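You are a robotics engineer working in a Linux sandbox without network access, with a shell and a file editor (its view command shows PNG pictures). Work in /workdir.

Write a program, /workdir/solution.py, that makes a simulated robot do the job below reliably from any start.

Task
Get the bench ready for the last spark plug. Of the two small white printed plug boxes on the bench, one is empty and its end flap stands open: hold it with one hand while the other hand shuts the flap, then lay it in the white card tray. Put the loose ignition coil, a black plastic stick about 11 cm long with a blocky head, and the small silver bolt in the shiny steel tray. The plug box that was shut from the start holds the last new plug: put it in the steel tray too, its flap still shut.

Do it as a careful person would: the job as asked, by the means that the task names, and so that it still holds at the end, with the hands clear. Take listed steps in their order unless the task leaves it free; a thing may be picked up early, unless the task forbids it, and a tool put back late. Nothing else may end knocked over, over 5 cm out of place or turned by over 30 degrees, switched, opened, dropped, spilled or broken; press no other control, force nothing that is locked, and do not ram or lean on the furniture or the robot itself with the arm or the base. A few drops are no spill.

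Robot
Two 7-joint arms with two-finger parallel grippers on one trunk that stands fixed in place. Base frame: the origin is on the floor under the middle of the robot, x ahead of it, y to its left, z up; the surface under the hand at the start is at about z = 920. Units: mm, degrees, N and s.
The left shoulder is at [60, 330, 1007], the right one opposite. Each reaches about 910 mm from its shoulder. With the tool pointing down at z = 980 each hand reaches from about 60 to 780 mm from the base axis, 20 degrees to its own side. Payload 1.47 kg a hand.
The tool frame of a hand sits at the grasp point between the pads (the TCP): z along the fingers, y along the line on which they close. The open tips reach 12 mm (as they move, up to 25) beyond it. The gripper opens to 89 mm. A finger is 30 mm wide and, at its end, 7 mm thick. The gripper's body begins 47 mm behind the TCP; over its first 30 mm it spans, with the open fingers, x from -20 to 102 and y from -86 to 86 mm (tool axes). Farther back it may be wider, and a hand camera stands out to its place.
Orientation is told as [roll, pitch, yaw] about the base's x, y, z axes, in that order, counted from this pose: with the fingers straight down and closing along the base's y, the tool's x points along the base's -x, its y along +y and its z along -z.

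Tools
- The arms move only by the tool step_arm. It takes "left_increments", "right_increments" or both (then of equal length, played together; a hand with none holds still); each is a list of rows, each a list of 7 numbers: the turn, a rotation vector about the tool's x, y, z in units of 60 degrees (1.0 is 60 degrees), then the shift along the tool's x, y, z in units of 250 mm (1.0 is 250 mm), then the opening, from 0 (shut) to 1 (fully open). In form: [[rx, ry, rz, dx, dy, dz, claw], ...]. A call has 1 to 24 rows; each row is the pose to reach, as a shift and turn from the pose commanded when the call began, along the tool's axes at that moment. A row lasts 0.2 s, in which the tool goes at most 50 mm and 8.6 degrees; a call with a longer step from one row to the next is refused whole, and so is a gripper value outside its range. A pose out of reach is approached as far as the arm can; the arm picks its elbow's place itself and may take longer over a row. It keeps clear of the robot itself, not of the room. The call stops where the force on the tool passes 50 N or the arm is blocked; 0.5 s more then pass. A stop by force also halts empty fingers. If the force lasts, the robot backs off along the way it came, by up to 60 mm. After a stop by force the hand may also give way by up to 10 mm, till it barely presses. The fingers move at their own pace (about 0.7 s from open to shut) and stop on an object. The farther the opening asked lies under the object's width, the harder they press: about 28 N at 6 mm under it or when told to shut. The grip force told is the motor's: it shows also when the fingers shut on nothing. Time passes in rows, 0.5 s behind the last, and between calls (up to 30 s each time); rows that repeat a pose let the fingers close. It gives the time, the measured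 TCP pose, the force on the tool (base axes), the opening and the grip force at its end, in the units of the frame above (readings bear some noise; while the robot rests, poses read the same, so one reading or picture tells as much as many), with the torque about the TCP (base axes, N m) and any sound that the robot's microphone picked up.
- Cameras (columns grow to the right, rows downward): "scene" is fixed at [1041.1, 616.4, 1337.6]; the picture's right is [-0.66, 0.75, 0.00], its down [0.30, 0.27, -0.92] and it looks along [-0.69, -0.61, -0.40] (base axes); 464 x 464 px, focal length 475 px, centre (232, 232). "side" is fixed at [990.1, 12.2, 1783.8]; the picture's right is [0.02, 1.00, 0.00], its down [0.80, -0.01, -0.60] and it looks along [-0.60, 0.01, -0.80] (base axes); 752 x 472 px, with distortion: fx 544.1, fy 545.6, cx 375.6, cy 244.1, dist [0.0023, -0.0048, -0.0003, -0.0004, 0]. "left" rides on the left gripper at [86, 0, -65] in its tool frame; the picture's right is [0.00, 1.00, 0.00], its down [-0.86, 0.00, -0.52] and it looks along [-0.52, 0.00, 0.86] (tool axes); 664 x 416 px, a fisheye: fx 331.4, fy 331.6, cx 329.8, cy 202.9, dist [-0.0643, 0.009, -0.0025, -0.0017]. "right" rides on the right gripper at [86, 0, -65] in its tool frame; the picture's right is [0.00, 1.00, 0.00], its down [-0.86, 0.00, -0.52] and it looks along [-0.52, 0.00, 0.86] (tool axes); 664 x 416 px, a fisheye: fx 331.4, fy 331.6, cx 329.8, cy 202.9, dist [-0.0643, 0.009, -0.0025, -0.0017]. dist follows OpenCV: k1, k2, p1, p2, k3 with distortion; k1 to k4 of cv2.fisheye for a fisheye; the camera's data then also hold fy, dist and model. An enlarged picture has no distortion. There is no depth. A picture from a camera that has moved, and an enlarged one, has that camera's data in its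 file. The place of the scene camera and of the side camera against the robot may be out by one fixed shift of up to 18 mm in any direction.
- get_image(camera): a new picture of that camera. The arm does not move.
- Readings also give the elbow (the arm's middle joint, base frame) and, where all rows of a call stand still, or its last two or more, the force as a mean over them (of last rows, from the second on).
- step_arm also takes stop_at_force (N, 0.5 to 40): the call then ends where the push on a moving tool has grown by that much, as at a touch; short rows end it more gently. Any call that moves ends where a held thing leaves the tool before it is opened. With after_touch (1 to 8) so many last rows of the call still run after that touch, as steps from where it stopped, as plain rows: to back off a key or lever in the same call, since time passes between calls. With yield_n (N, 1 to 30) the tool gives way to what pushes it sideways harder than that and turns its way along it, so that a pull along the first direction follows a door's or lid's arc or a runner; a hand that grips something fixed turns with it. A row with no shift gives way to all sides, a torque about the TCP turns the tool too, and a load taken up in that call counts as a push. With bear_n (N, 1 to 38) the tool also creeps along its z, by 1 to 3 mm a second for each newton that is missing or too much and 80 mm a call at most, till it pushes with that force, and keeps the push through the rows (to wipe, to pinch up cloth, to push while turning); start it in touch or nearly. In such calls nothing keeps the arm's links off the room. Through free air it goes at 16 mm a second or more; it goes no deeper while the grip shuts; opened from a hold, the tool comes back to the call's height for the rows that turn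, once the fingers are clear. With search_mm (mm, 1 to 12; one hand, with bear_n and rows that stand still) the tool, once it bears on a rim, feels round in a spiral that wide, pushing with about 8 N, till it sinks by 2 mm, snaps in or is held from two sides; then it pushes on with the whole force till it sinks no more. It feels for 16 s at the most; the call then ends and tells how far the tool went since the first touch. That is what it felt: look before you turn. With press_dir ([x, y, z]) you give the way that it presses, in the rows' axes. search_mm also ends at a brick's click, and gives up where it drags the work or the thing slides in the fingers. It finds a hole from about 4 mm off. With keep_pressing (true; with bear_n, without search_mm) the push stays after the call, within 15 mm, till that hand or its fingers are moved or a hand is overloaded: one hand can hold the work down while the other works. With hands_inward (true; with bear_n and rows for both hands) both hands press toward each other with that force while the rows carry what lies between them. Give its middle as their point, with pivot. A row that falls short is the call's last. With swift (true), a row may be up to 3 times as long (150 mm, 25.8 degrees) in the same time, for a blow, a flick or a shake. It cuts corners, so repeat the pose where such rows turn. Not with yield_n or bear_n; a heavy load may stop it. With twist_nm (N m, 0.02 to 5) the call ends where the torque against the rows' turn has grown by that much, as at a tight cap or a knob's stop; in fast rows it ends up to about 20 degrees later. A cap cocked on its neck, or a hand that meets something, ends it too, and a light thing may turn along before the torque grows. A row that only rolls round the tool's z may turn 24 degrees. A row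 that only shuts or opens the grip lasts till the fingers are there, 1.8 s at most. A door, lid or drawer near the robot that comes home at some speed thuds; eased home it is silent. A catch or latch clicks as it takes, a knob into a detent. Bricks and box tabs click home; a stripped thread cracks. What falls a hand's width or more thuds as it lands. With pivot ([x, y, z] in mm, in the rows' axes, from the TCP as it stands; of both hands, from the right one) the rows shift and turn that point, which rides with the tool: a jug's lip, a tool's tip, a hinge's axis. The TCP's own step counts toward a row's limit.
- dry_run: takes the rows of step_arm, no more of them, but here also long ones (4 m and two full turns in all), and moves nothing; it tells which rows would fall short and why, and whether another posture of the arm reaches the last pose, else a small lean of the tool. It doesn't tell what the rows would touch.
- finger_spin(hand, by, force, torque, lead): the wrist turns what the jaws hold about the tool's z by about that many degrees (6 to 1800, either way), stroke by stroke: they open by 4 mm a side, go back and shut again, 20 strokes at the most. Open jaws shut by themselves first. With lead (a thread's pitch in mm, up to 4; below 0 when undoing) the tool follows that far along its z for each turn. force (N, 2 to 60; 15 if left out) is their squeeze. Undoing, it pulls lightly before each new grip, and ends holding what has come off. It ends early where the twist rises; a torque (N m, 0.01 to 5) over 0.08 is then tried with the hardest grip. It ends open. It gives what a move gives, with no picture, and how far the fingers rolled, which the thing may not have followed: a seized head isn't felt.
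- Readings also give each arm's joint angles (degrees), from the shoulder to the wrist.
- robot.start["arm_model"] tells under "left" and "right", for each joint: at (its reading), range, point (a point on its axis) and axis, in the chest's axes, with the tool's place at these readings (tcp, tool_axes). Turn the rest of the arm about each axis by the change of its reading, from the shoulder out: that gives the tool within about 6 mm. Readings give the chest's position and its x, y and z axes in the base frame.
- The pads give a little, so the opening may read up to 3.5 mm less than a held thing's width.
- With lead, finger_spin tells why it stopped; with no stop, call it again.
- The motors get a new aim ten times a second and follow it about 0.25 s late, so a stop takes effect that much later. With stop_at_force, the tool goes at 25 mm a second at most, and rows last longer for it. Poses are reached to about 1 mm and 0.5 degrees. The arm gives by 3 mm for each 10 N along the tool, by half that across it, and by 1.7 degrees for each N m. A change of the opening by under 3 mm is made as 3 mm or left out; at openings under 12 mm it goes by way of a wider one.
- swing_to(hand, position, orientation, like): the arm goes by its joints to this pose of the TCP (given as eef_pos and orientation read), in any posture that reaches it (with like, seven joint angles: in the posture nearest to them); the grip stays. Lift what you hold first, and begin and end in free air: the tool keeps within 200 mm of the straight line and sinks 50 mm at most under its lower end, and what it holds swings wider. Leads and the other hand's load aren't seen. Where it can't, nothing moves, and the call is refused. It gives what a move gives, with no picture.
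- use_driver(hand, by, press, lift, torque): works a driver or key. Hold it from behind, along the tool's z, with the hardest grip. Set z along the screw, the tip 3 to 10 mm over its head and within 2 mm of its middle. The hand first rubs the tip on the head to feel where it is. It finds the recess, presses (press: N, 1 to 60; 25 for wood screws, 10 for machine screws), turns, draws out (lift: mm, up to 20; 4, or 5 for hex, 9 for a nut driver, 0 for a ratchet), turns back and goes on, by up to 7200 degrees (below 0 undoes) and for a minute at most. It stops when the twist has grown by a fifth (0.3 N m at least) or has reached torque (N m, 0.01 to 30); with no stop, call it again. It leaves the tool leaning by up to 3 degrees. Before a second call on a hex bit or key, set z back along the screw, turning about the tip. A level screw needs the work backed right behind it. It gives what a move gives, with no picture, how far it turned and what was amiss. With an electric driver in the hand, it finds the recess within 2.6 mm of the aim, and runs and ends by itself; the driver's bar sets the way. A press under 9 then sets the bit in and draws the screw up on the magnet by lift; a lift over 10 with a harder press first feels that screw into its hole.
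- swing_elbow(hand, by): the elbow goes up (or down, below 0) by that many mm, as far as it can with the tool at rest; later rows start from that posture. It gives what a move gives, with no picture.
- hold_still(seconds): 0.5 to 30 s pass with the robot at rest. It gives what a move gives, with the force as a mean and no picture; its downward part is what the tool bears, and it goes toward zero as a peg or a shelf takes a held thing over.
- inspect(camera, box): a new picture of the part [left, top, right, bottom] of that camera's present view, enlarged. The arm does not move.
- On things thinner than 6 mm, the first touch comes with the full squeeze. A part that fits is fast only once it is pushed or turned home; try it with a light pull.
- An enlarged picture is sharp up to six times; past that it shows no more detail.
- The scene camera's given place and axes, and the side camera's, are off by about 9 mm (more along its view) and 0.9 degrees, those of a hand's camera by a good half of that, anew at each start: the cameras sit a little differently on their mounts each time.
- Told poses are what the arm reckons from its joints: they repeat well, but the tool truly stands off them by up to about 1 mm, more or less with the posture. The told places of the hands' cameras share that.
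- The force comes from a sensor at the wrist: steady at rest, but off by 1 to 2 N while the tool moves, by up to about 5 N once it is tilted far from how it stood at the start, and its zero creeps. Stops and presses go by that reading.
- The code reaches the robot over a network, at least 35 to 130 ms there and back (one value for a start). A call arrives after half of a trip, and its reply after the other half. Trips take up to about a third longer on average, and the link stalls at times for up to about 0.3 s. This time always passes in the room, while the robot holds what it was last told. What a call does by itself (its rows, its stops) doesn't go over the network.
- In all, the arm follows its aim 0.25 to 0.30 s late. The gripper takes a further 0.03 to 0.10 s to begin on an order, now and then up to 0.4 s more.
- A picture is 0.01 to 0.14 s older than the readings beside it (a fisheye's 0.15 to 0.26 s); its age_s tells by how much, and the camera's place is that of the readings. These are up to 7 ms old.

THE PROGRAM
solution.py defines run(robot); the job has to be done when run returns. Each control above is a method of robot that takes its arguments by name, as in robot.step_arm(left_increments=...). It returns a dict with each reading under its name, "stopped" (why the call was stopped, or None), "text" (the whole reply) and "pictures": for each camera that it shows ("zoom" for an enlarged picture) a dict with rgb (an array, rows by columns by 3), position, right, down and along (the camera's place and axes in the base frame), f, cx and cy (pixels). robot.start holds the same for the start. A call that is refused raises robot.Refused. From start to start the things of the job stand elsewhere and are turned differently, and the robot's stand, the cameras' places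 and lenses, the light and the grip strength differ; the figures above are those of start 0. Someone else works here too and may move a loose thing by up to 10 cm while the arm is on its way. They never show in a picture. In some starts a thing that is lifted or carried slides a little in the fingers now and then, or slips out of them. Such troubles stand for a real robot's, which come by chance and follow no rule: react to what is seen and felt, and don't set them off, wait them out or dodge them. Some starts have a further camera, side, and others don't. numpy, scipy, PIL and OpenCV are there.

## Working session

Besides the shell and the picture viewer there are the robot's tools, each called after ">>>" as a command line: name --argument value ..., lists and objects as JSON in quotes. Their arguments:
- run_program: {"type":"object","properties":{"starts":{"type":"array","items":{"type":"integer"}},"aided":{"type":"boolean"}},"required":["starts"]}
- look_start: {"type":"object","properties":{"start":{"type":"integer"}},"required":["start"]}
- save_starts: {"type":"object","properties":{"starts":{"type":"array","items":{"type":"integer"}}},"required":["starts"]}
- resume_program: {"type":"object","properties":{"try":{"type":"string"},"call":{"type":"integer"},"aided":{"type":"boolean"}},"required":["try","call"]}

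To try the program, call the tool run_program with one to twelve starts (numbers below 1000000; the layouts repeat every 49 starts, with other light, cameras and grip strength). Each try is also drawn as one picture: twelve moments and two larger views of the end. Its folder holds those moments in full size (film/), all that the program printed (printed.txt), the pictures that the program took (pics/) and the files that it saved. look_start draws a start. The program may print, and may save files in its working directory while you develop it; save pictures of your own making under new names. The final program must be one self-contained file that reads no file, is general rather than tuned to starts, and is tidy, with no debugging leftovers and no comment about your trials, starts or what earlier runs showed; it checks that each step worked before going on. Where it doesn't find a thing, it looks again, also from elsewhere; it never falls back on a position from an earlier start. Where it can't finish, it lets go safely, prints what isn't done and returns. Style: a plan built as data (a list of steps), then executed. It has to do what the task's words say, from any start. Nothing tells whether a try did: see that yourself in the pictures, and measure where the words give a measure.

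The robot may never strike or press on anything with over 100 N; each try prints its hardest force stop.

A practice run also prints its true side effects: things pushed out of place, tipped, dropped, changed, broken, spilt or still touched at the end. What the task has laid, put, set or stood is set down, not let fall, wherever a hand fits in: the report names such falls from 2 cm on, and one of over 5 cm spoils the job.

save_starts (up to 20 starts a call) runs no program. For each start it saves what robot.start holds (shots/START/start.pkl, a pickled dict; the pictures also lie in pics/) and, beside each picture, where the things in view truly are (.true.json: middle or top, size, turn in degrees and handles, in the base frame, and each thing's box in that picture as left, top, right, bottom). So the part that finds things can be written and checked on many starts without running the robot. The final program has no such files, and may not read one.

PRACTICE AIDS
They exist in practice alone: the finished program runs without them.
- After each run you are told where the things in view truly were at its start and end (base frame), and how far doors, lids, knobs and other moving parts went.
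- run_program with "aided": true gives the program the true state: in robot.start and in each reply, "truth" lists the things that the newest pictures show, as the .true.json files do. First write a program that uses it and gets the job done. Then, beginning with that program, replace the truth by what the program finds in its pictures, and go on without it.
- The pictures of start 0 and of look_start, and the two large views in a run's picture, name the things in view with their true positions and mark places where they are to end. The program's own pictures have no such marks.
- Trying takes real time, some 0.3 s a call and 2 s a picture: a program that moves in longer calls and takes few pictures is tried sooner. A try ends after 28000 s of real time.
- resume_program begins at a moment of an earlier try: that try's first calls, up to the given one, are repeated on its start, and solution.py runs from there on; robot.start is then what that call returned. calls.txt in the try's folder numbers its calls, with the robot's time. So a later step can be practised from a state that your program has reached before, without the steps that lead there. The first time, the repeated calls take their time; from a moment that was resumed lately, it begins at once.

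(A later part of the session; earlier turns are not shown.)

```bash
cd /workdir; ls; ls src dev runs; cat src/00_head.py; cat src/10_view.py
```

```text
dev
pics
runs
shots
solution.py
src
start0
dev:
base.py
collect.py
data.py
e1.py
e2.py
e3.py
ev.py
kin0.py
lab.py
mont.py
tab.py

runs:
004_start0
005_start0
006_start0
007_start0
008_start1
008_start4
009_start12
009_start21
009_start32
009_start36
009_start46
009_start48

src:
00_head.py
10_view.py
20_shapes.py
30_find.py
"""Get the bench ready for the last spark plug.

Lengths are in mm, angles in degrees, poses are 4 x 4 matrices in the base frame.
The frame of a thing has x along its length and z up, and lies on its long axis.
"""
from dataclasses import dataclass
from itertools import combinations, product

import cv2
import numpy as np
from scipy.optimize import least_squares, minimize
from scipy.spatial.transform import Rotation

BENCH = 920.0
X, Y, Z = np.eye(3)
HANDS = ("right", "left")


class Trouble(Exception):
    """A step did not work out; the message says what was seen or felt."""


# ---------------------------------------------------------------- geometry

def turn(axis, degrees):
    """The rotation matrix about a unit axis."""
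    angle = np.radians(degrees)
    skew = np.array([[0, -axis[2], axis[1]], [axis[2], 0, -axis[0]], [-axis[1], axis[0], 0]])
    return np.eye(3) + np.sin(angle) * skew + (1 - np.cos(angle)) * skew @ skew


def frame(position=(0, 0, 0), axes=np.eye(3)):
    pose = np.eye(4)
    pose[:3, :3], pose[:3, 3] = axes, position
    return pose


def lying(x, y, z, yaw):
    return frame((x, y, z), turn(Z, yaw))


def shifted(pose, offset):
    return frame(offset) @ pose


def inverse(pose):
    return frame(-pose[:3, :3].T @ pose[:3, 3], pose[:3, :3].T)


def placed(pose, points):
    return np.asarray(points, float) @ pose[:3, :3].T + pose[:3, 3]


def unit(vector):
    return vector / np.linalg.norm(vector, axis=-1, keepdims=True)


def heading(vector):
    return np.degrees(np.arctan2(vector[1], vector[0]))


def apart(a, b):
    """The distance between two poses, seen from above."""
    return np.linalg.norm(a[:2, 3] - b[:2, 3])


def rotvec(axes):
    return Rotation.from_matrix(axes).as_rotvec(degrees=True)


def nudge(values):
    """The pose of a shift and a rotation vector."""
    return frame(values[:3], Rotation.from_rotvec(values[3:], degrees=True).as_matrix())


def block(xs, ys, zs, spacing=5.0):
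    """Points that fill a block."""
    ticks = [np.linspace(a, b, int(np.ceil(abs(b - a) / spacing)) + 1) for a, b in (xs, ys, zs)]
    return np.stack(np.meshgrid(*ticks), -1).reshape(-1, 3)


def tip_reach(gap):
    """How far the finger tips stand beyond the TCP at an opening."""
    return np.sqrt(55.0 ** 2 - ((gap - 18.0) / 2) ** 2) - 30.0


def hand_blocks(gap):
    """The fingers, their linkage, the gripper's body and its camera, in the tool frame."""
    tip, inner = tip_reach(gap), gap / 2
    finger = [((-15, 15), (inner, inner + 7), (tip - 8, tip)),
              ((-15, 15), (inner, inner + 14), (tip - 38, tip - 8)),
              ((-17, 17), (inner, inner + 30), (tip - 56, tip - 38)),
              ((-19, 19), (inner, max(inner + 42, 62)), (tip - 80, tip - 56))]
    mirrored = [(xs, (-ys[1], -ys[0]), zs) for xs, ys, zs in finger]
    return finger + mirrored + [((-26, 26), (-52, 52), (-80, -47)), ((66, 104), (-18, 18), (-90, -47))]


# ---------------------------------------------------------------- pictures

@dataclass
class Sheet:
    """A level grid of cells: rows run along y, columns along x."""
    x: float
    y: float
    columns: int
    rows: int
    cell: float

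    @classmethod
    def around(cls, point, reach, cell):
        count = 2 * int(reach / cell) + 1
        return cls(point[0] - count // 2 * cell, point[1] - count // 2 * cell, count, count, cell)

    def points(self, z):
        columns, rows = np.meshgrid(np.arange(self.columns), np.arange(self.rows))
        return self.point(columns, rows, z)

    def point(self, column, row, z):
        x, y = self.x + column * self.cell, self.y + row * self.cell
        return np.stack([x, y, np.full_like(x, z, dtype=float)], -1)

    def cells(self, points):
        return (np.asarray(points)[..., :2] - (self.x, self.y)) / self.cell


def sample(image, pixels, outside=0.0):
    """The image's values at pixels that lie between its grid points."""
    spots = np.asarray(pixels, np.float32).reshape(-1, 2)
    count = len(spots)
    grid = np.resize(spots, (count // 1024 + 1, min(count, 1024), 2))
    values = cv2.remap(image, grid, None, cv2.INTER_LINEAR, borderValue=(outside,) * 4)
    return values.reshape(-1, *image.shape[2:])[:count].reshape(*np.shape(pixels)[:-1], *image.shape[2:])


def blurred(image, sigma):
    return cv2.GaussianBlur(image, (0, 0), sigma)


class View:
    """One picture of a hand's camera, with the geometry that it was taken with."""

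    def __init__(self, picture, tool, gap, mount_error):
        self.rgb = np.asarray(picture["rgb"], np.float32)
        self.told = frame(picture["position"], np.c_[picture["right"], picture["down"], picture["along"]])
        self.focal = np.array([picture["f"], picture.get("fy", picture["f"])])
        self.centre = np.array([picture["cx"], picture["cy"]])
        self.bend = picture["dist"] if picture.get("model") == "fisheye" else None
        self.tool, self.gap = tool, gap
        self.correct(mount_error)
        self.tone = self.tones()

    def correct(self, mount_error):
        """Takes the camera's true place on its mount into account."""
        self.pose = self.told @ mount_error
        self.eye = self.pose[:3, 3]
        self.clear = self.unhidden()

    def pixels(self, points):
        local = (np.asarray(points, float) - self.eye) @ self.pose[:3, :3]
        if self.bend is None:
            return self.centre + self.focal * local[..., :2] / np.maximum(local[..., 2:], 1e-3)
        off = np.maximum(np.linalg.norm(local[..., :2], axis=-1, keepdims=True), 1e-9)
        return self.centre + self.focal * local[..., :2] / off * self.bent(np.arctan2(off, local[..., 2:]))

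    def bent(self, angle):
        square = np.minimum(angle, 1.3) ** 2
        k1, k2, k3, k4 = self.bend
        return angle * (1 + square * (k1 + square * (k2 + square * (k3 + square * k4))))

    def unhidden(self):
        """1 where the picture shows the room rather than the hand or the lens's rim."""
        height, width = self.rgb.shape[:2]
        mask = np.ones((height, width), np.uint8)
        if self.bend is not None:
            rows, columns = np.indices(mask.shape)
            mask[np.hypot(columns - self.centre[0], rows - self.centre[1]) > 0.475 * width] = 0
        for xs, ys, zs in hand_blocks(self.gap)[:-1]:
            corners = self.pixels(placed(self.tool, block(xs, ys, zs, 15)))
            cv2.fillConvexPoly(mask, cv2.convexHull(np.clip(corners, -9999, 9999).astype(np.int32)), 0)
        margin = 2 * int(self.focal[0] / 110) + 1
        return cv2.erode(mask, np.ones((margin, margin), np.uint8), borderValue=0).astype(np.float32)

    def tones(self):
        """How much cooler (bluer) and how much lighter than the bench's wood each pixel is."""
        logs = np.log(blurred(self.rgb, 0.7) + 10)
        tone = np.dstack([logs[..., 2] - logs[..., 0], logs.mean(-1)])
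        spots = block((250, 850), (-600, 600), (BENCH, BENCH), 8)
        weights = self.shows(spots) * self.detail(spots)
        values = sample(tone, self.pixels(spots))
        order = np.argsort(values[:, 0])
        share = np.cumsum(weights[order]) / max(weights.sum(), 1e-9)
        wood = order[(share > 0.1) & (share < 0.7) & (weights[order] > 0)]
        return tone - (np.average(values[wood], 0, weights[wood]) if len(wood) else tone.mean((0, 1))).astype("f4")

    def detail(self, points):
        """Pixels to the square mm of a level surface at these points."""
        rays = self.eye - points
        return self.focal[0] ** 2 * np.maximum(rays[..., 2], 1.0) / np.linalg.norm(rays, axis=-1) ** 3

    def shows(self, points):
        return sample(self.clear, self.pixels(points)) > 0.99

    def flat(self, sheet, z, image):
        """The picture laid out on a level plane, and where that is valid."""
        pixels = self.pixels(sheet.points(z))
        return sample(image, pixels), sample(self.clear, pixels) > 0.99


WORK_AREA = Sheet(150.0, -660.0, 440, 661, 2.0)


def grain_matches(views):
    """Pairs of bench points at which two views show the same patch of wood grain."""
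    half, search = 16, 11
    grains = []
    for view in views:
        light, valid = view.flat(WORK_AREA, BENCH, view.tone[..., 1].copy())
        steep = np.linalg.norm(WORK_AREA.points(BENCH) - view.eye, axis=-1) < 1.7 * (view.eye[2] - BENCH)
        grains.append((np.tanh((blurred(light, 0.8) - blurred(light, 5.0)) / 0.06), valid & steep))
    matches = []
    for a, b in combinations(range(len(views)), 2):
        reach = half + search
        shared = cv2.erode((grains[a][1] & grains[b][1]).astype(np.uint8), np.ones((2 * reach + 1,) * 2, np.uint8),
                           borderValue=0)
        for row, column in 12 * np.argwhere(shared[::12, ::12]):
            patch = grains[a][0][row - half:row + half + 1, column - half:column + half + 1]
            field = grains[b][0][row - reach:row + reach + 1, column - reach:column + reach + 1]
            score = cv2.matchTemplate(field, patch, cv2.TM_CCOEFF_NORMED)
            _, best, _, (u, v) = cv2.minMaxLoc(score)
            if best < 0.6 or not (0 < u < 2 * search and 0 < v < 2 * search):
                continue
            dv, du = np.gradient(score[v - 1:v + 2, u - 1:u + 2])
            mixed = (du[2, 1] - du[0, 1]) / 2
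            curve = -np.array([[2 * (du[1, 2] - du[1, 1]), mixed], [mixed, 2 * (dv[2, 1] - dv[1, 1])]])
            if np.linalg.eigvalsh(curve)[0] < 0.004:
                continue
            slide = np.linalg.solve(curve, [du[1, 1], dv[1, 1]]) + (u - search, v - search)
            here = WORK_AREA.point(column, row, BENCH)
            there = WORK_AREA.point(column + slide[0], row + slide[1], BENCH)
            matches.append((a, b, placed(inverse(views[a].pose), here), placed(inverse(views[b].pose), there),
                            np.linalg.cholesky(curve / (1.05 - best)).T))
    return matches


def calibrate(views, mount_error):
    """The error of the camera's mount that makes all views of the bench's grain agree."""
    for _ in range(2):
        matches = grain_matches(views)
        if len(matches) < 20:
            break
        first, second, rays_first, rays_second, weights = map(np.array, zip(*matches))
        told = np.array([view.told for view in views])

        def misfit(values):
            poses = told @ nudge(values)
            spots = []
            for index, rays in ((first, rays_first), (second, rays_second)):
                eyes, rays = poses[index, :3, 3], np.einsum("nij,nj->ni", poses[index, :3, :3], rays)
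                spots.append((eyes + rays * (BENCH - eyes[:, 2:]) / rays[:, 2:])[:, :2])
            return np.r_[np.einsum("nij,nj->ni", weights, spots[0] - spots[1]).ravel(), values / (8, 8, 8, 1, 1, 1)]

        values = np.zeros(6)
        for loss, scale in (("soft_l1", 1.0), ("cauchy", 0.5)):
            values = least_squares(misfit, values, loss=loss, f_scale=scale).x
        mount_error = nudge(values)
        for view in views:
            view.correct(mount_error)
    return mount_error
```

```bash
cd /workdir; cat src/20_shapes.py; cat src/30_find.py
```

```text
# ---------------------------------------------------------------- what the things look like

EDGE_TONE = np.float32([0.15, 0.3])


def ramp(values, start, end):
    return np.clip((values - start) / (end - start), 0, 1)


def plain(tone):
    """White, grey or black, as opposed to wood and to strong colours."""
    return ramp(tone[..., 0], 0.07, 0.2) * ramp(tone[..., 0], 1.2, 0.9)


def paper(tone):
    return ramp(tone[..., 0], 0.07, 0.2) * ramp(tone[..., 1], -0.35, 0.15)


def black(tone):
    return ramp(tone[..., 1], -0.5, -1.0)


def clutter(tone):
    """Anything but bare wood."""
    return np.maximum.reduce([ramp(tone[..., 0], 0.13, 0.27), ramp(tone[..., 0], -0.14, -0.28),
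                              ramp(tone[..., 1], -0.9, -1.3)])


def edge(start, end, faces, radius=0.0, spacing=4.0):
    """Samples of an edge: place, direction, the normals of its two faces, and a radius if it is round."""
    start, end = np.array(start, float), np.array(end, float)
    count = max(int(np.linalg.norm(end - start) / spacing), 1)
    return [np.r_[start + (end - start) * (k + 0.5) / count, unit(end - start), *faces, radius] for k in range(count)]


def cuboid_edges(xs, ys, zs, spacing=4.0):
    spans, samples = (xs, ys, zs), []
    for along, first, second in product(range(3), (0, 1), (0, 1)):
        a, b = (along + 1) % 3, (along + 2) % 3
        ends = np.zeros((2, 3))
        ends[:, along], ends[:, a], ends[:, b] = spans[along], spans[a][first], spans[b][second]
        samples += edge(*ends, (np.eye(3)[a] * (2 * first - 1), np.eye(3)[b] * (2 * second - 1)), 0, spacing)
    return samples


def rod_edges(start, end, radius, spacing=4.0):
    return [sample for side in (Y, -Y) for sample in edge(start * X, end * X, (side, -side * 0), radius, spacing)]


def rim_edges(outline, z):
    samples = []
    for start, end in zip(outline, np.roll(outline, -1, 0)):
        along = np.r_[end - start, 0]
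        samples += edge(np.r_[start, z], np.r_[end, z], (Z, unit(np.cross(along, Z))), spacing=6.0)
    return samples


def rounded(half_length, half_width, radius):
    """The outline of a rectangle with round corners, anticlockwise."""
    angles = np.radians([quarter + step for quarter in range(0, 360, 90) for step in (0.1, 30, 60, 89.9)])
    ways = np.c_[np.cos(angles), np.sin(angles)]
    return np.sign(ways) * (half_length - radius, half_width - radius) + radius * ways


def mirrored_outline(upper):
    """The outline of a thing that is alike on both sides, from the points of one side, tip first."""
    upper = np.array(upper, float)
    return np.r_[upper, upper[::-1] * (1, -1)]


@dataclass
class Shape:
    """A kind of thing. Its frame lies `rest` above what it lies on; `outline` is `level` above the frame."""
    name: str
    rest: float
    level: float
    outline: np.ndarray
    colour: callable
    edges: np.ndarray
    marks: tuple = ()
    two_ended: bool = True

    def __post_init__(self):
        self.edges = np.array(self.edges)
        self.reach = np.linalg.norm(self.outline, axis=1).max()
        self.margin = min(9.0, 0.4 * self.reach)
        spots = block((-1, 1), (-1, 1), (0, 0), 0.035) * (self.reach + self.margin) + Z * self.level
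        depth = self.depth(spots)
        self.inner = spots[depth > 0.2 * self.margin]
        self.around = spots[(depth < -0.3 * self.margin) & (depth > -self.margin)]

    def depth(self, points):
        """How far inside the outline points lie, seen from above; negative outside."""
        start, run = self.outline, np.roll(self.outline, -1, 0) - self.outline
        offset = np.asarray(points)[..., None, :2] - start
        along = np.clip((offset * run).sum(-1) / (run * run).sum(-1), 0, 1)
        distance = np.linalg.norm(offset - along[..., None] * run, axis=-1).min(-1)
        crossing = (offset[..., 1] < 0) != (offset[..., 1] < run[:, 1])
        side = (offset[..., 0] * run[:, 1] - offset[..., 1] * run[:, 0]) * run[:, 1] < 0
        return np.where((crossing & side).sum(-1) % 2, distance, -distance)


HINGE = np.array([51.0, 0.0, 12.5])
FLAP_LENGTH = 25.0
FLAP_OPEN = 130.0


def on_flap(angle, along, across=0.0):
    """A point of the flap in the box's frame; the flap hangs from the hinge at 0 and is level at 90."""
    return HINGE + along * np.array([np.sin(np.radians(angle)), 0, -np.cos(np.radians(angle))]) + across * Y


def flap_edges(angle):
    way = unit(on_flap(angle, 1) - HINGE)
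    face = np.cross(way, Y)
    sides = [edge(on_flap(angle, 2, y), on_flap(angle, FLAP_LENGTH, y), (face, np.sign(y) * Y), spacing=2.0)
             for y in (-12.5, 12.5)]
    return sides[0] + sides[1] + edge(on_flap(angle, FLAP_LENGTH, -12), on_flap(angle, FLAP_LENGTH, 12), (face, way))


def print_marks():
    """Points on the coloured print of a box's top, each paired with a blank point beside it."""
    band = block((-48.5, -42), (-9, 9), (12.5, 12.5), 6.5)
    digit = block((44.5, 44.5), (-8, 9), (12.5, 12.5), 3.5)
    blank_by_band = block((-38, -37.5), (-9, 9), (12.5, 12.5), 6.5)
    return np.r_[band, digit], np.r_[blank_by_band, digit - 8 * X]


BOX_EDGES = cuboid_edges((-50, 50.5), (-12.5, 12.5), (-12.5, 12.5)) + edge((-40, -12, 12.5), (-40, 12, 12.5), (Z, Z))
BOX_OUTLINE = mirrored_outline([(50.5, 12.5), (-50, 12.5)])
BOX = Shape("plug box", 12.5, 12.5, BOX_OUTLINE, paper, BOX_EDGES, print_marks())
OPEN_BOX = Shape("open plug box", 12.5, 12.5, mirrored_outline([(70, 12.5), (-50, 12.5)]), paper,
                 BOX_EDGES + flap_edges(FLAP_OPEN), print_marks())
COIL = Shape("ignition coil", 12.0, 2.0,
             mirrored_outline([(54, 10.5), (-17, 10.5), (-17, 15), (-43, 15), (-43, 5), (-52, 5)]), black,
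             cuboid_edges((-43, -17), (-15, 15), (-12, 12)) + rod_edges(-12, 52, 10.7, 3.0)
             + cuboid_edges((-52, -46), (-5, 5), (-4, 4)) + edge((55, -7, 0), (55, 7, 0), (X, 0 * X), spacing=2.0))
BOLT = Shape("bolt", 4.5, 0.0, mirrored_outline([(13.5, 3), (-7, 3), (-7, 5.5), (-14.5, 4.5)]), plain,
             rod_edges(-6, 13, 3.0, 2.0) + rod_edges(-14, -10, 4.5, 1.3) + rod_edges(-9, -7.5, 5.9, 0.7)
             + edge((13.8, -2, 0), (13.8, 2, 0), (X, 0 * X), spacing=1.0)
             + edge((-14.7, -3, 0), (-14.7, 3, 0), (-X, 0 * X), spacing=1.5))
CARD_TRAY = Shape("white card tray", 0.0, 30.0, rounded(70, 45, 1), plain,
                  cuboid_edges((-70, 70), (-45, 45), (0, 30), 7.0), two_ended=False)
STEEL_TRAY = Shape("steel tray", 0.0, 24.5, rounded(75, 55, 16), plain,
                   rim_edges(rounded(75, 55, 16), 24.5), two_ended=False)


# ---------------------------------------------------------------- finding things

@dataclass
class Sighting:
    """A shape fitted to pictures, and how well each kind of evidence bears it out (0 to 1)."""
    shape: Shape
    pose: np.ndarray
    edges: float = 0.0
    marks: float = 0.0
    inner: float = 0.0
    around: float = 0.0
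    seen: float = 0.0


def best_views(views, point, count=4):
    """The views that show the most detail at a point."""
    near = np.r_[[point], point + 25 * X[None], point - 25 * X[None], point + 25 * Y[None], point - 25 * Y[None]]
    merit = [view.detail(point) * view.shows(near).mean() ** 2 for view in views]
    return [views[k] for k in np.argsort(merit)[::-1][:count] if merit[k] > 0.15 * max(merit)]


def edge_pairs(edges, eye, spread):
    """Points just to either side of the edges that can be seen from a place, with a weight for each pair."""
    place, along, first, second, radius = np.split(edges, [3, 6, 9, 12], axis=1)
    ray = unit(eye - place)
    across = unit(np.cross(along, ray))
    across *= np.where(((first + second) * across).sum(1, keepdims=True) < 0, -1, 1)
    facing = ((first * ray).sum(1) > 0.05).astype(int) + ((second * ray).sum(1) > 0.05)
    weight = np.where(second.any(1), np.choose(facing, (0, 1, 0.6)), 1)
    middle, shown = place + radius * across, weight > 0
    return (middle - spread * across)[shown], (middle + spread * across)[shown], weight[shown]


def tones_at(view, poses, points):
    """The tones at points of a thing for each of its possible poses, and whether the view shows them."""
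    pixels = view.pixels(points @ poses[:, :3, :3].transpose(0, 2, 1) + poses[:, None, :3, 3])
    return sample(view.tone, pixels), sample(view.clear, pixels) > 0.99


def edge_evidence(edges, views, poses, spread):
    """For each pose, how clearly the edges show; and the share of them that is in view."""
    total, shown, possible = np.zeros(len(poses)), np.zeros(len(poses)), 1e-9
    middle = poses[len(poses) // 2]
    for view in views:
        grain = np.linalg.norm(view.eye - middle[:3, 3]) / view.focal[0]
        inner, outer, weight = edge_pairs(edges, placed(inverse(middle), view.eye), max(spread, 1.3 * grain))
        (a, shows_a), (b, shows_b) = tones_at(view, poses, inner), tones_at(view, poses, outer)
        contrast = (((a - b) / EDGE_TONE) ** 2).sum(-1) ** 0.75
        weight = weight / grain
        total += (shows_a * shows_b * contrast / (1 + contrast)) @ weight
        shown += (shows_a * shows_b) @ weight
        possible += weight.sum()
    return total / np.maximum(shown, 0.35 * possible), shown / possible


def mark_evidence(shape, views, poses):
    """For each pose, how clearly the shape's print shows where it should."""
    if not shape.marks or not views:
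        return np.zeros(len(poses))
    values = []
    for view in views:
        (ink, shows_ink), (blank, shows_blank) = (tones_at(view, poses, points) for points in shape.marks)
        values.append((np.tanh((ink[..., 0] - blank[..., 0]) / 0.35) * shows_ink * shows_blank).mean(1))
    return np.mean(values, 0)


def colour_evidence(colour, views, pose, points):
    total = weight = 1e-9
    for view in views:
        tone, shows = tones_at(view, pose[None], points)
        total += (colour(tone) * shows).sum() * view.detail(pose[:3, 3])
        weight += shows.sum() * view.detail(pose[:3, 3])
    return total / weight


def variations(pose, freedoms, spans, counts):
    """Poses on a grid around one; freedoms 0 to 2 are shifts along its axes, 3 to 5 turns about them."""
    steps = np.zeros((int(np.prod(counts)), 6))
    steps[:, freedoms] = list(product(*(np.linspace(-s, s, n) if n > 1 else [0] for s, n in zip(spans, counts))))
    moves = np.tile(np.eye(4), (len(steps), 1, 1))
    moves[:, :3, :3], moves[:, :3, 3] = Rotation.from_rotvec(steps[:, 3:], degrees=True).as_matrix(), steps[:, :3]
    return pose @ moves


LEVEL_FREEDOMS, HELD_FREEDOMS = [0, 1, 5], [0, 2, 4]


def fit(shape, views, pose, spans=(8, 6, 8), freedoms=LEVEL_FREEDOMS):
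    """Moves a shape from a rough pose to where it fits the views best."""
    spans = np.array(spans, float)
    counts = 2 * np.clip(np.ceil(spans / (2, 2, 3)), 2, 7).astype(int) + 1
    for _ in range(4):
        poses = variations(pose, freedoms, spans, counts)
        steps = 2 * spans / (counts - 1)
        merit = edge_evidence(shape.edges, views, poses, steps[:2].max())[0]
        pose = poses[np.argmax(merit + 0.25 * mark_evidence(shape, views, poses))]
        spans, counts = steps * 0.9, np.array([5, 5, 5])
    edges, seen = edge_evidence(shape.edges, views, pose[None], 1.2)
    return Sighting(shape, pose, edges[0], mark_evidence(shape, views, pose[None])[0],
                    colour_evidence(shape.colour, views, pose, shape.inner),
                    colour_evidence(shape.colour, views, pose, shape.around), seen[0])


def overview(views, sheet, z, colour):
    """All views merged on a level plane: a colour's share, and edges as vectors of twice their direction."""
    total = np.zeros((sheet.rows, sheet.columns, 3), np.float32)
    weights = np.full((sheet.rows, sheet.columns, 1), 1e-4, np.float32)
    for view in views:
        tone, valid = view.flat(sheet, z, blurred(view.tone, 0.8))
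        dy, dx = np.gradient(tone / EDGE_TONE * (2.5 / sheet.cell), axis=(0, 1))
        xx, yy, xy = (dx * dx).sum(-1), (dy * dy).sum(-1), (dx * dy).sum(-1)
        weight = (valid * view.detail(sheet.points(z)) ** 2)[..., None].astype(np.float32)
        total += weight * np.dstack([colour(tone), (xx - yy) / (1 + xx + yy), 2 * xy / (1 + xx + yy)])
        weights += weight
    return total / weights


def template(shape, yaw, cell):
    """What a shape that is turned by yaw looks like in an overview."""
    size = 2 * int((shape.reach + shape.margin) / cell + 2) + 1
    outline = shape.outline @ turn(Z, yaw)[:2, :2].T / cell + size // 2
    corners = np.round(16 * outline).astype(np.int32)
    body = cv2.fillPoly(np.zeros((size, size), np.uint8), [corners], 1, shift=4)
    ring = (cv2.distanceTransform(1 - body, cv2.DIST_L2, 3) * cell < shape.margin) & (body == 0)
    lines = np.zeros((size, size, 3), np.float32)
    for start, end in zip(corners, np.roll(corners, -1, 0)):
        double = 2 * np.radians(heading(end - start))
        cv2.line(lines, start.tolist(), end.tolist(), (1.0, -np.cos(double), -np.sin(double)), 1, shift=4)
    lines /= lines[..., 0].sum()
    lines[..., 0] = 0.7 * (body / body.sum() - ring / ring.sum())
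    return lines


def likely_poses(shape, views, sheet, floor, count):
    """The rough poses at which an overview looks most like the shape."""
    layers = cv2.split(overview(views, sheet, floor + shape.rest + shape.level, shape.colour))
    yaws = np.arange(0, 360 if shape.two_ended else 180, 7.5 if shape.reach > 30 else 15)
    best, best_yaw = np.full(layers[0].shape, -1, np.float32), np.zeros(layers[0].shape)
    for yaw in yaws:
        kernels = cv2.split(template(shape, yaw, sheet.cell))
        score = sum(cv2.filter2D(a, -1, b, borderType=cv2.BORDER_CONSTANT) for a, b in zip(layers, kernels))
        best_yaw[score > best] = yaw
        best = np.maximum(best, score)
    poses = []
    for _ in range(count):
        _, score, _, (column, row) = cv2.minMaxLoc(best)
        if score < 0.3:
            break
        poses.append(lying(*sheet.point(column, row, floor + shape.rest), best_yaw[row, column]))
        outline = sheet.cells(placed(poses[-1], np.c_[shape.outline, 0 * shape.outline[:, 0]])).astype(np.int32)
        cv2.fillPoly(best, [outline], -1)
        cv2.polylines(best, [outline], True, -1, int(8 / sheet.cell))
    return poses
```

```bash
cd /workdir; for f in base kin0 e3 collect lab ev data; do echo "#### $f"; cat dev/$f.py; done
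```

```text
#### base
import numpy as np, cv2, time, pickle
from scipy.spatial.transform import Rotation as Rot
np.set_printoptions(precision=1,suppress=True,linewidth=200)
R0=np.diag([-1.,1,-1])
def rpy2R(o): return Rot.from_euler('xyz',o,degrees=True).as_matrix()@R0
def R2rpy(R): return Rot.from_matrix(R@R0).as_euler('xyz',degrees=True)
class B:
    def __init__(s,robot):
        s.r=robot; s.last=robot.start; s.open={'left':1.0,'right':1.0}
        s.truth={}
        s.upd(robot.start)
    def upd(s,r):
        if 'left_eef_pos' in r: s.last=r
        for t in r.get('truth',[]) if isinstance(r.get('truth'),list) else (r.get('truth') or {}).get('things',[]):
            s.truth[t['name']+(str(round(t['now'])>60) if 'flap' in t['name'] else '')]=t
        return r
    def pose(s,h): return np.array(s.last[h+'_eef_pos'],float),rpy2R(s.last[h+'_orientation'])
    def rows(s,h,p,R,claw,step=40,turn=8):
        p0,Ra=s.pose(h); d=Ra.T@(np.array(p,float)-p0); rv=Rot.from_matrix(Ra.T@R).as_rotvec(degrees=True)
        n=max(1,int(np.ceil(max(np.linalg.norm(d)/step,np.linalg.norm(rv)/turn))))
        return [list(rv*k/n/60)+list(d*k/n/250)+[claw] for k in range(1,n+1)]
    def move(s,h,p,R=None,claw=None,step=40,turn=8,hold=0,**kw):
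        if R is None: R=s.pose(h)[1]
        if claw is not None: s.open[h]=claw
        for _ in range(8):
            rows=s.rows(h,p,R,s.open[h],step,turn); rows+=[rows[-1]]*hold
            r=s.upd(s.r.step_arm(**{h+'_increments':[[float(x) for x in w] for w in rows[:24]]},**kw))
            if len(rows)<=24 or r['stopped']: break
        return r
def proj(c,P):
    P=np.atleast_2d(P)-c['position']; x=P@c['right']; y=P@c['down']; z=P@c['along']
    if c.get('model')=='fisheye':
        r=np.hypot(x,y); th=np.arctan2(r,z); k=c['dist']; td=th*(1+k[0]*th**2+k[1]*th**4+k[2]*th**6+k[3]*th**8); s=td/np.maximum(r,1e-9)
        return np.c_[c['cx']+c['f']*x*s,c['cy']+c.get('fy',c['f'])*y*s]
    return np.c_[c['cx']+c['f']*x/z,c['cy']+c.get('fy',c['f'])*y/z]
#### kin0
def axis_turn(a,deg):
    t=np.radians(deg); K=np.array([[0,-a[2],a[1]],[a[2],0,-a[0]],[-a[1],a[0],0]])
    return np.eye(3)+np.sin(t)*K+(1-np.cos(t))*K@K
class Kin:
    def __init__(s,start,h):
        m=start['arm_model'][h]; C=np.array(start['chest axes']).T; o=np.array(start['chest position'])
        s.at=np.array(m['at']); s.rng=np.array(m['range']); s.pt=np.array(m['point'])@C.T+o; ax=np.array(m['axis'])@C.T; s.ax=ax/np.linalg.norm(ax,axis=1)[:,None]
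        s.tcp=C@m['tcp']+o; s.R=Rot.from_matrix(C@np.array(m['tool_axes']).T).as_matrix()
    def fk(s,q):
        R=np.eye(3); t=np.zeros(3); P=[];A=[]
        for i in range(7):
            P.append(R@s.pt[i]+t); A.append(R@s.ax[i])
            Ri=axis_turn(s.ax[i],q[i]-s.at[i]); t=t+R@(s.pt[i]-Ri@s.pt[i]); R=R@Ri
        return R@s.tcp+t,R@s.R,np.array(P),np.array(A)
    def ik(s,p,R,q0=None):
        if q0 is None:
            d=np.array(p)-s.pt[0]; b=np.degrees(np.arctan2(d[1],d[0]))*s.ax[0][2]
            q=np.array([b,10,0,80,0,90,0.]); _,Rq,_,A=s.fk(q)
            q[6]=np.degrees(np.arctan2(np.cross(Rq[:,0],R[:,0])@A[6],Rq[:,0]@R[:,0]))
        else: q=np.array(q0,float)
        lo,hi=s.rng[:,0]+10,s.rng[:,1]-10
        q=np.clip(q,lo,hi)
        for it in range(60):
            pq,Rq,P,A=s.fk(q)
            e=np.r_[p-pq,300*Rot.from_matrix(R@Rq.T).as_rotvec()]
            J=np.r_[np.cross(A,pq-P).T,300*A.T]*np.pi/180
            W=np.array([0,0,.02,0,.02,0,0])
            out=np.clip(q,lo,hi)-q; act=(out!=0)*1.0
            H=J.T@J+np.diag(W**2+act**2+1e-3*(1+min(e@e,1e4)*0.05)); g=J.T@e-W**2*q+act**2*out
            dq=np.linalg.solve(H,g); dq*=min(1,20/max(np.abs(dq).max(),1e-9)); q=q+dq
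            if np.abs(dq).max()<0.02: break
        return q,np.linalg.norm(e)
#### e3
def run(robot):
    b=B(robot); K={h:Kin(robot.start,h) for h in('left','right')}
    def swing(h,p,R):
        q,e=K[h].ik(np.array(p,float),R)
        return b.upd(robot.swing_to(hand=h,position=[float(x) for x in p],orientation=[float(x) for x in R2rpy(R)],like=[float(x) for x in q]))
    def rep(tag,r,h):
        fl=[(t['now'],t['pivot']) for t in r.get('truth',[]) if 'flap' in t['name']]; bx=[(t['centre'],t['yaw'],t['tilt']) for t in r.get('truth',[]) if '1 plug box' in t['name']]
        print(tag,r['clock'],r[h+'_eef_pos'],'F',r['left_contact_force'],r['right_contact_force'],'gap',r['right_finger_gap'],r['right_grasp_force'],r['stopped'],fl,bx,{k:v for k,v in r.items() if 'sound' in k or 'heard' in k},[l for l in r['text'].split('\n') if not l.startswith(('left','right','chest','clock'))])
    def pic(cam,P,w):
        r=b.upd(robot.get_image(camera=cam)); u,v=proj(r['pictures'][cam],P)[0]
        H,W=r['pictures'][cam]['rgb'].shape[:2]; u=np.clip(u,w,W-w); v=np.clip(v,w,H-w)
        robot.inspect(camera=cam,box=[int(u-w),max(0,int(v-w)),int(u+w),int(v+w)])
    box=b.truth['number 1 plug box']; c=np.array(box['centre']); a=np.radians(box['yaw']); u=np.array([np.cos(a),np.sin(a),0]); Z=np.array([0,0,1.])
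    R=np.c_[-u,np.cross(-Z,-u),-Z]; p=c-28*u; p[2]=948
    swing('right',[450,-300,1150],rpy2R([0,0,180]))
    swing('right',p+80*Z,R)
    b.move('right',p+80*Z,R,claw=45/89,hold=3)
    rep('down',b.move('right',p,R,step=20),'right')
    rep('grip',b.move('right',p,R,claw=22/89,hold=3),'right')
    rep('lift',b.move('right',p+45*Z,R,step=20),'right')
    t=np.radians(15); u=np.array([0,np.cos(t),np.sin(t)]); w=np.array([0,-np.sin(t),np.cos(t)])
    R=np.c_[-u,np.cross(-w,-u),-w]; p=np.array([450,-60,1005.])
    rep('work',b.move('right',p,R),'right')
    hinge=p+78*u+(945-948)*w; print('hinge',hinge)
    pic('right',hinge,100)
    al=np.radians(30); z=-(np.sin(al)*u+np.cos(al)*w); x=np.cos(al)*u-np.sin(al)*w; RP=np.c_[x,np.cross(z,x),z]
    def at(du,dw): return hinge+du*u+dw*w-24.2*z+15*x
    swing('left',at(50,90),RP); b.move('left',at(50,90),RP,claw=0,hold=4)
    pic('left',hinge,90)
    b.move('left',at(12,35),RP); pic('left',hinge,70); pic('side',hinge,60)
    for ang in (130,110,90,70,50,35,20):
        A=np.radians(ang); rep(f'arc{ang}',b.move('left',at(17*np.sin(A),-17*np.cos(A)),RP,step=6),'left')
        if ang in(90,35): pic('side',hinge,40)
    for du in (4,3,2,1,0,-1,-2):
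        r=b.move('left',at(du,-17),RP,step=2,stop_at_force=8,hold=2); rep(f'push{du}',r,'left')
        if r['stopped']: break
    pic('side',hinge,40)
    rep('back',b.move('left',at(20,-17),RP,step=8),'left')
    rep('back',b.move('left',at(50,50),RP),'left')
    pic('left',hinge,90); pic('right',hinge,100)
    rep('wait',b.upd(robot.hold_still(seconds=3)),'left')
#### collect
import json
def frame(p,R):
    T=np.eye(4);T[:3,:3]=R;T[:3,3]=p;return T
def run(robot):
    b=B(robot); K={h:Kin(robot.start,h) for h in('left','right')}; Z=np.array([0,0,1.])
    out=[]
    def keep(tag,h,pic):
        d=dict(pic); d['rgb']=cv2.imencode('.png',pic['rgb'])[1]; d['tag']=tag; d['hand']=h; d['gap']=b.last[h+'_finger_gap']; d['truth']=dict(b.truth); out.append(d)
    def swing(h,p,R):
        q,e=K[h].ik(np.array(p,float),R)
        if e>1 or q[3]<15 or abs(q[2])>50: return False
        try: b.upd(robot.swing_to(hand=h,position=[float(x) for x in p],orientation=[float(x) for x in R2rpy(R)],like=[float(x) for x in q]))
        except robot.Refused as x: print('REFUSED',h,p,q,x); return False
        b.upd(robot.hold_still(seconds=0.5))
        return True
    def shot(tag,h):
        r=b.upd(robot.get_image(camera=h)); keep(tag,h,r['pictures'][h]); return r['pictures'][h]
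    for h in K: keep('start',h,robot.start['pictures'][h])
    def ori(yaw,lean): return rpy2R([0,0,yaw])@axis_turn([0,1,0],lean)
    def close(h,name,zoomw):
        t=b.truth.get(name)
        if t is None: print('no',name); return
        c=np.array(t['centre']); yaw=t['yaw'] if 'coil' not in name else {'ignition coil':98,'coil bolt':35}[name]
        d=c-K[h].pt[0]; d[2]=0; d/=np.linalg.norm(d); bear=np.degrees(np.arctan2(d[1],d[0]))
        yaw=min((yaw,yaw+180),key=lambda y:abs((y-bear)%360-180))
        for tilt in (0,10,20,30,40):
            R=axis_turn(np.cross(d,Z),tilt)@rpy2R([0,0,yaw])
            if swing(h,c-135*R[:,2],R): break
        else: print('unreach',name); return
        cam=shot(name,h)
        if zoomw:
            u,v=proj(cam,c)[0]; w=zoomw; u=np.clip(u,w,664-w); v=np.clip(v,w,416-w)
            keep(name+' zoom',h,robot.inspect(camera=h,box=[int(u-w),int(v-w),int(u+w),int(v+w)])['pictures']['zoom'])
    swing('left',[330,500,1220],rpy2R([0,0,180+30]))
    for h,s in (('right',-1),('left',1)):
        for p,yaw,lean in (([540,300,1220],-90,0),([400,220,1220],180,28),([660,220,1220],180,30),([540,100,1220],80,0)):
            if swing(h,[p[0],s*p[1],p[2]],ori(s*yaw,lean)): shot('survey',h)
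            else: print('survey fail',h,p)
        for name,w in ({'right':(('number 1 plug box',130),('number 3 plug box',130),('white card tray',0)),'left':(('steel parts tray',0),('ignition coil',130),('coil bolt',70))}[h]): close(h,name,w)
        if h=='right': swing(h,[330,-500,1220],rpy2R([0,0,150]))
    pickle.dump(out,open('data.pkl','wb'))
#### lab
import sys,glob,time,os,pickle
sys.path.insert(0,'/workdir/dev')
from data import *; from mont import mont
for f in sorted(glob.glob('/workdir/src/*.py')): exec(compile(open(f).read(),f,'exec'))
np.set_printoptions(precision=1,suppress=True,linewidth=200)
_a=np.radians(31.12)
MOUNT=frame((86,0,-64),np.c_[(0,1,0),(-np.cos(_a),0,-np.sin(_a)),(-np.sin(_a),0,np.cos(_a))])
def mk(d,err=np.eye(4)):
    told=frame(d['position'],np.c_[d['right'],d['down'],d['along']])
    v=View(d,told@inverse(MOUNT),d['gap'],err); v.tag=d['tag']; v.truth=d.get('truth'); v.hand=d['hand']; return v
def views(s):
    D=load(files()[s]); f=f'/tmp/cal{s}.pkl'
    if os.path.exists(f): E=pickle.load(open(f,'rb'))
    else:
        E={h:calibrate([mk(d) for d in D if d['hand']==h and d['tag'] in('start','survey')],np.eye(4)) for h in HANDS}; pickle.dump(E,open(f,'wb'))
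    return [mk(d,E[d['hand']]) for d in D]
def bgr(x): return np.ascontiguousarray(np.clip(x,0,255).astype(np.uint8)[:,:,::-1])
from tab import truth as start_truth
def start_views(s):
    st=pickle.load(open(f'/workdir/shots/{s}/start.pkl','rb')); out=[]
    for h in HANDS:
        d=dict(st['pictures'][h]); d.update(gap=88.8,tag='start',hand=h,truth=start_truth(s)); out.append(mk(d))
    return out
#### ev
exec(open('/workdir/dev/lab.py').read())
np.set_printoptions(precision=2)
def tpose(T,n):
    t=T[n]; c=np.array(t['centre'],float)
    if n=='ignition coil': return lying(*c,98)@frame((0,9.7,0))
    if n=='coil bolt': return lying(*c,35)
    return lying(*c,t['yaw'])
NAMES=['number 1 plug box','number 3 plug box','ignition coil','coil bolt','white card tray','steel parts tray']
def ident(T,p):
    n=min(NAMES,key=lambda n:apart(tpose(T,n),p)); d=inverse(tpose(T,n))@p
    return f"{n[:12]:12s} {d[0,3]:5.1f} {d[1,3]:5.1f} {heading(d[:,0]):6.1f}" if apart(tpose(T,n),p)<30 else f"? {p[0,3]:4.0f} {p[1,3]:4.0f}".ljust(31)
def show(g): return f"e{g.edges:.2f} m{g.marks:5.2f} in{g.inner:.2f} ar{g.around:.2f} seen{g.seen:.2f}"
if __name__=='__main__':
  for s in (4,48):
    V=views(s); T=V[-1].truth; S=[v for v in V if v.tag in('start','survey')]
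    for sh in (BOX,COIL,BOLT,CARD_TRAY,STEEL_TRAY):
        t=time.time(); P=likely_poses(sh,S,WORK_AREA,BENCH,4); t1=time.time()-t
        for p in P:
            W=best_views(S,p[:3,3]); t=time.time()
            for sh2 in ((BOX,OPEN_BOX) if sh is BOX else (sh,)):
                g=max((fit(sh2,W,p@lying(0,0,0,a),(20,4,6) if sh is BOX else (8,6,8)) for a in ((0,180) if sh.two_ended else (0,))),key=lambda g:g.edges+.25*g.marks)
                print(s,f'{sh2.name[:13]:13s}',ident(T,g.pose),show(g),f'{t1:.1f} {time.time()-t:.1f}')
#### data
import pickle,glob,cv2,numpy as np,re
def load(f):
    D=pickle.load(open(f,'rb'))
    for d in D: d['rgb']=cv2.imdecode(d['rgb'],1)
    return D
def files(): 
    return {int(re.search(r'start(\d+)',f).group(1)):f for f in sorted(glob.glob('/workdir/runs/*/data.pkl'))}
```

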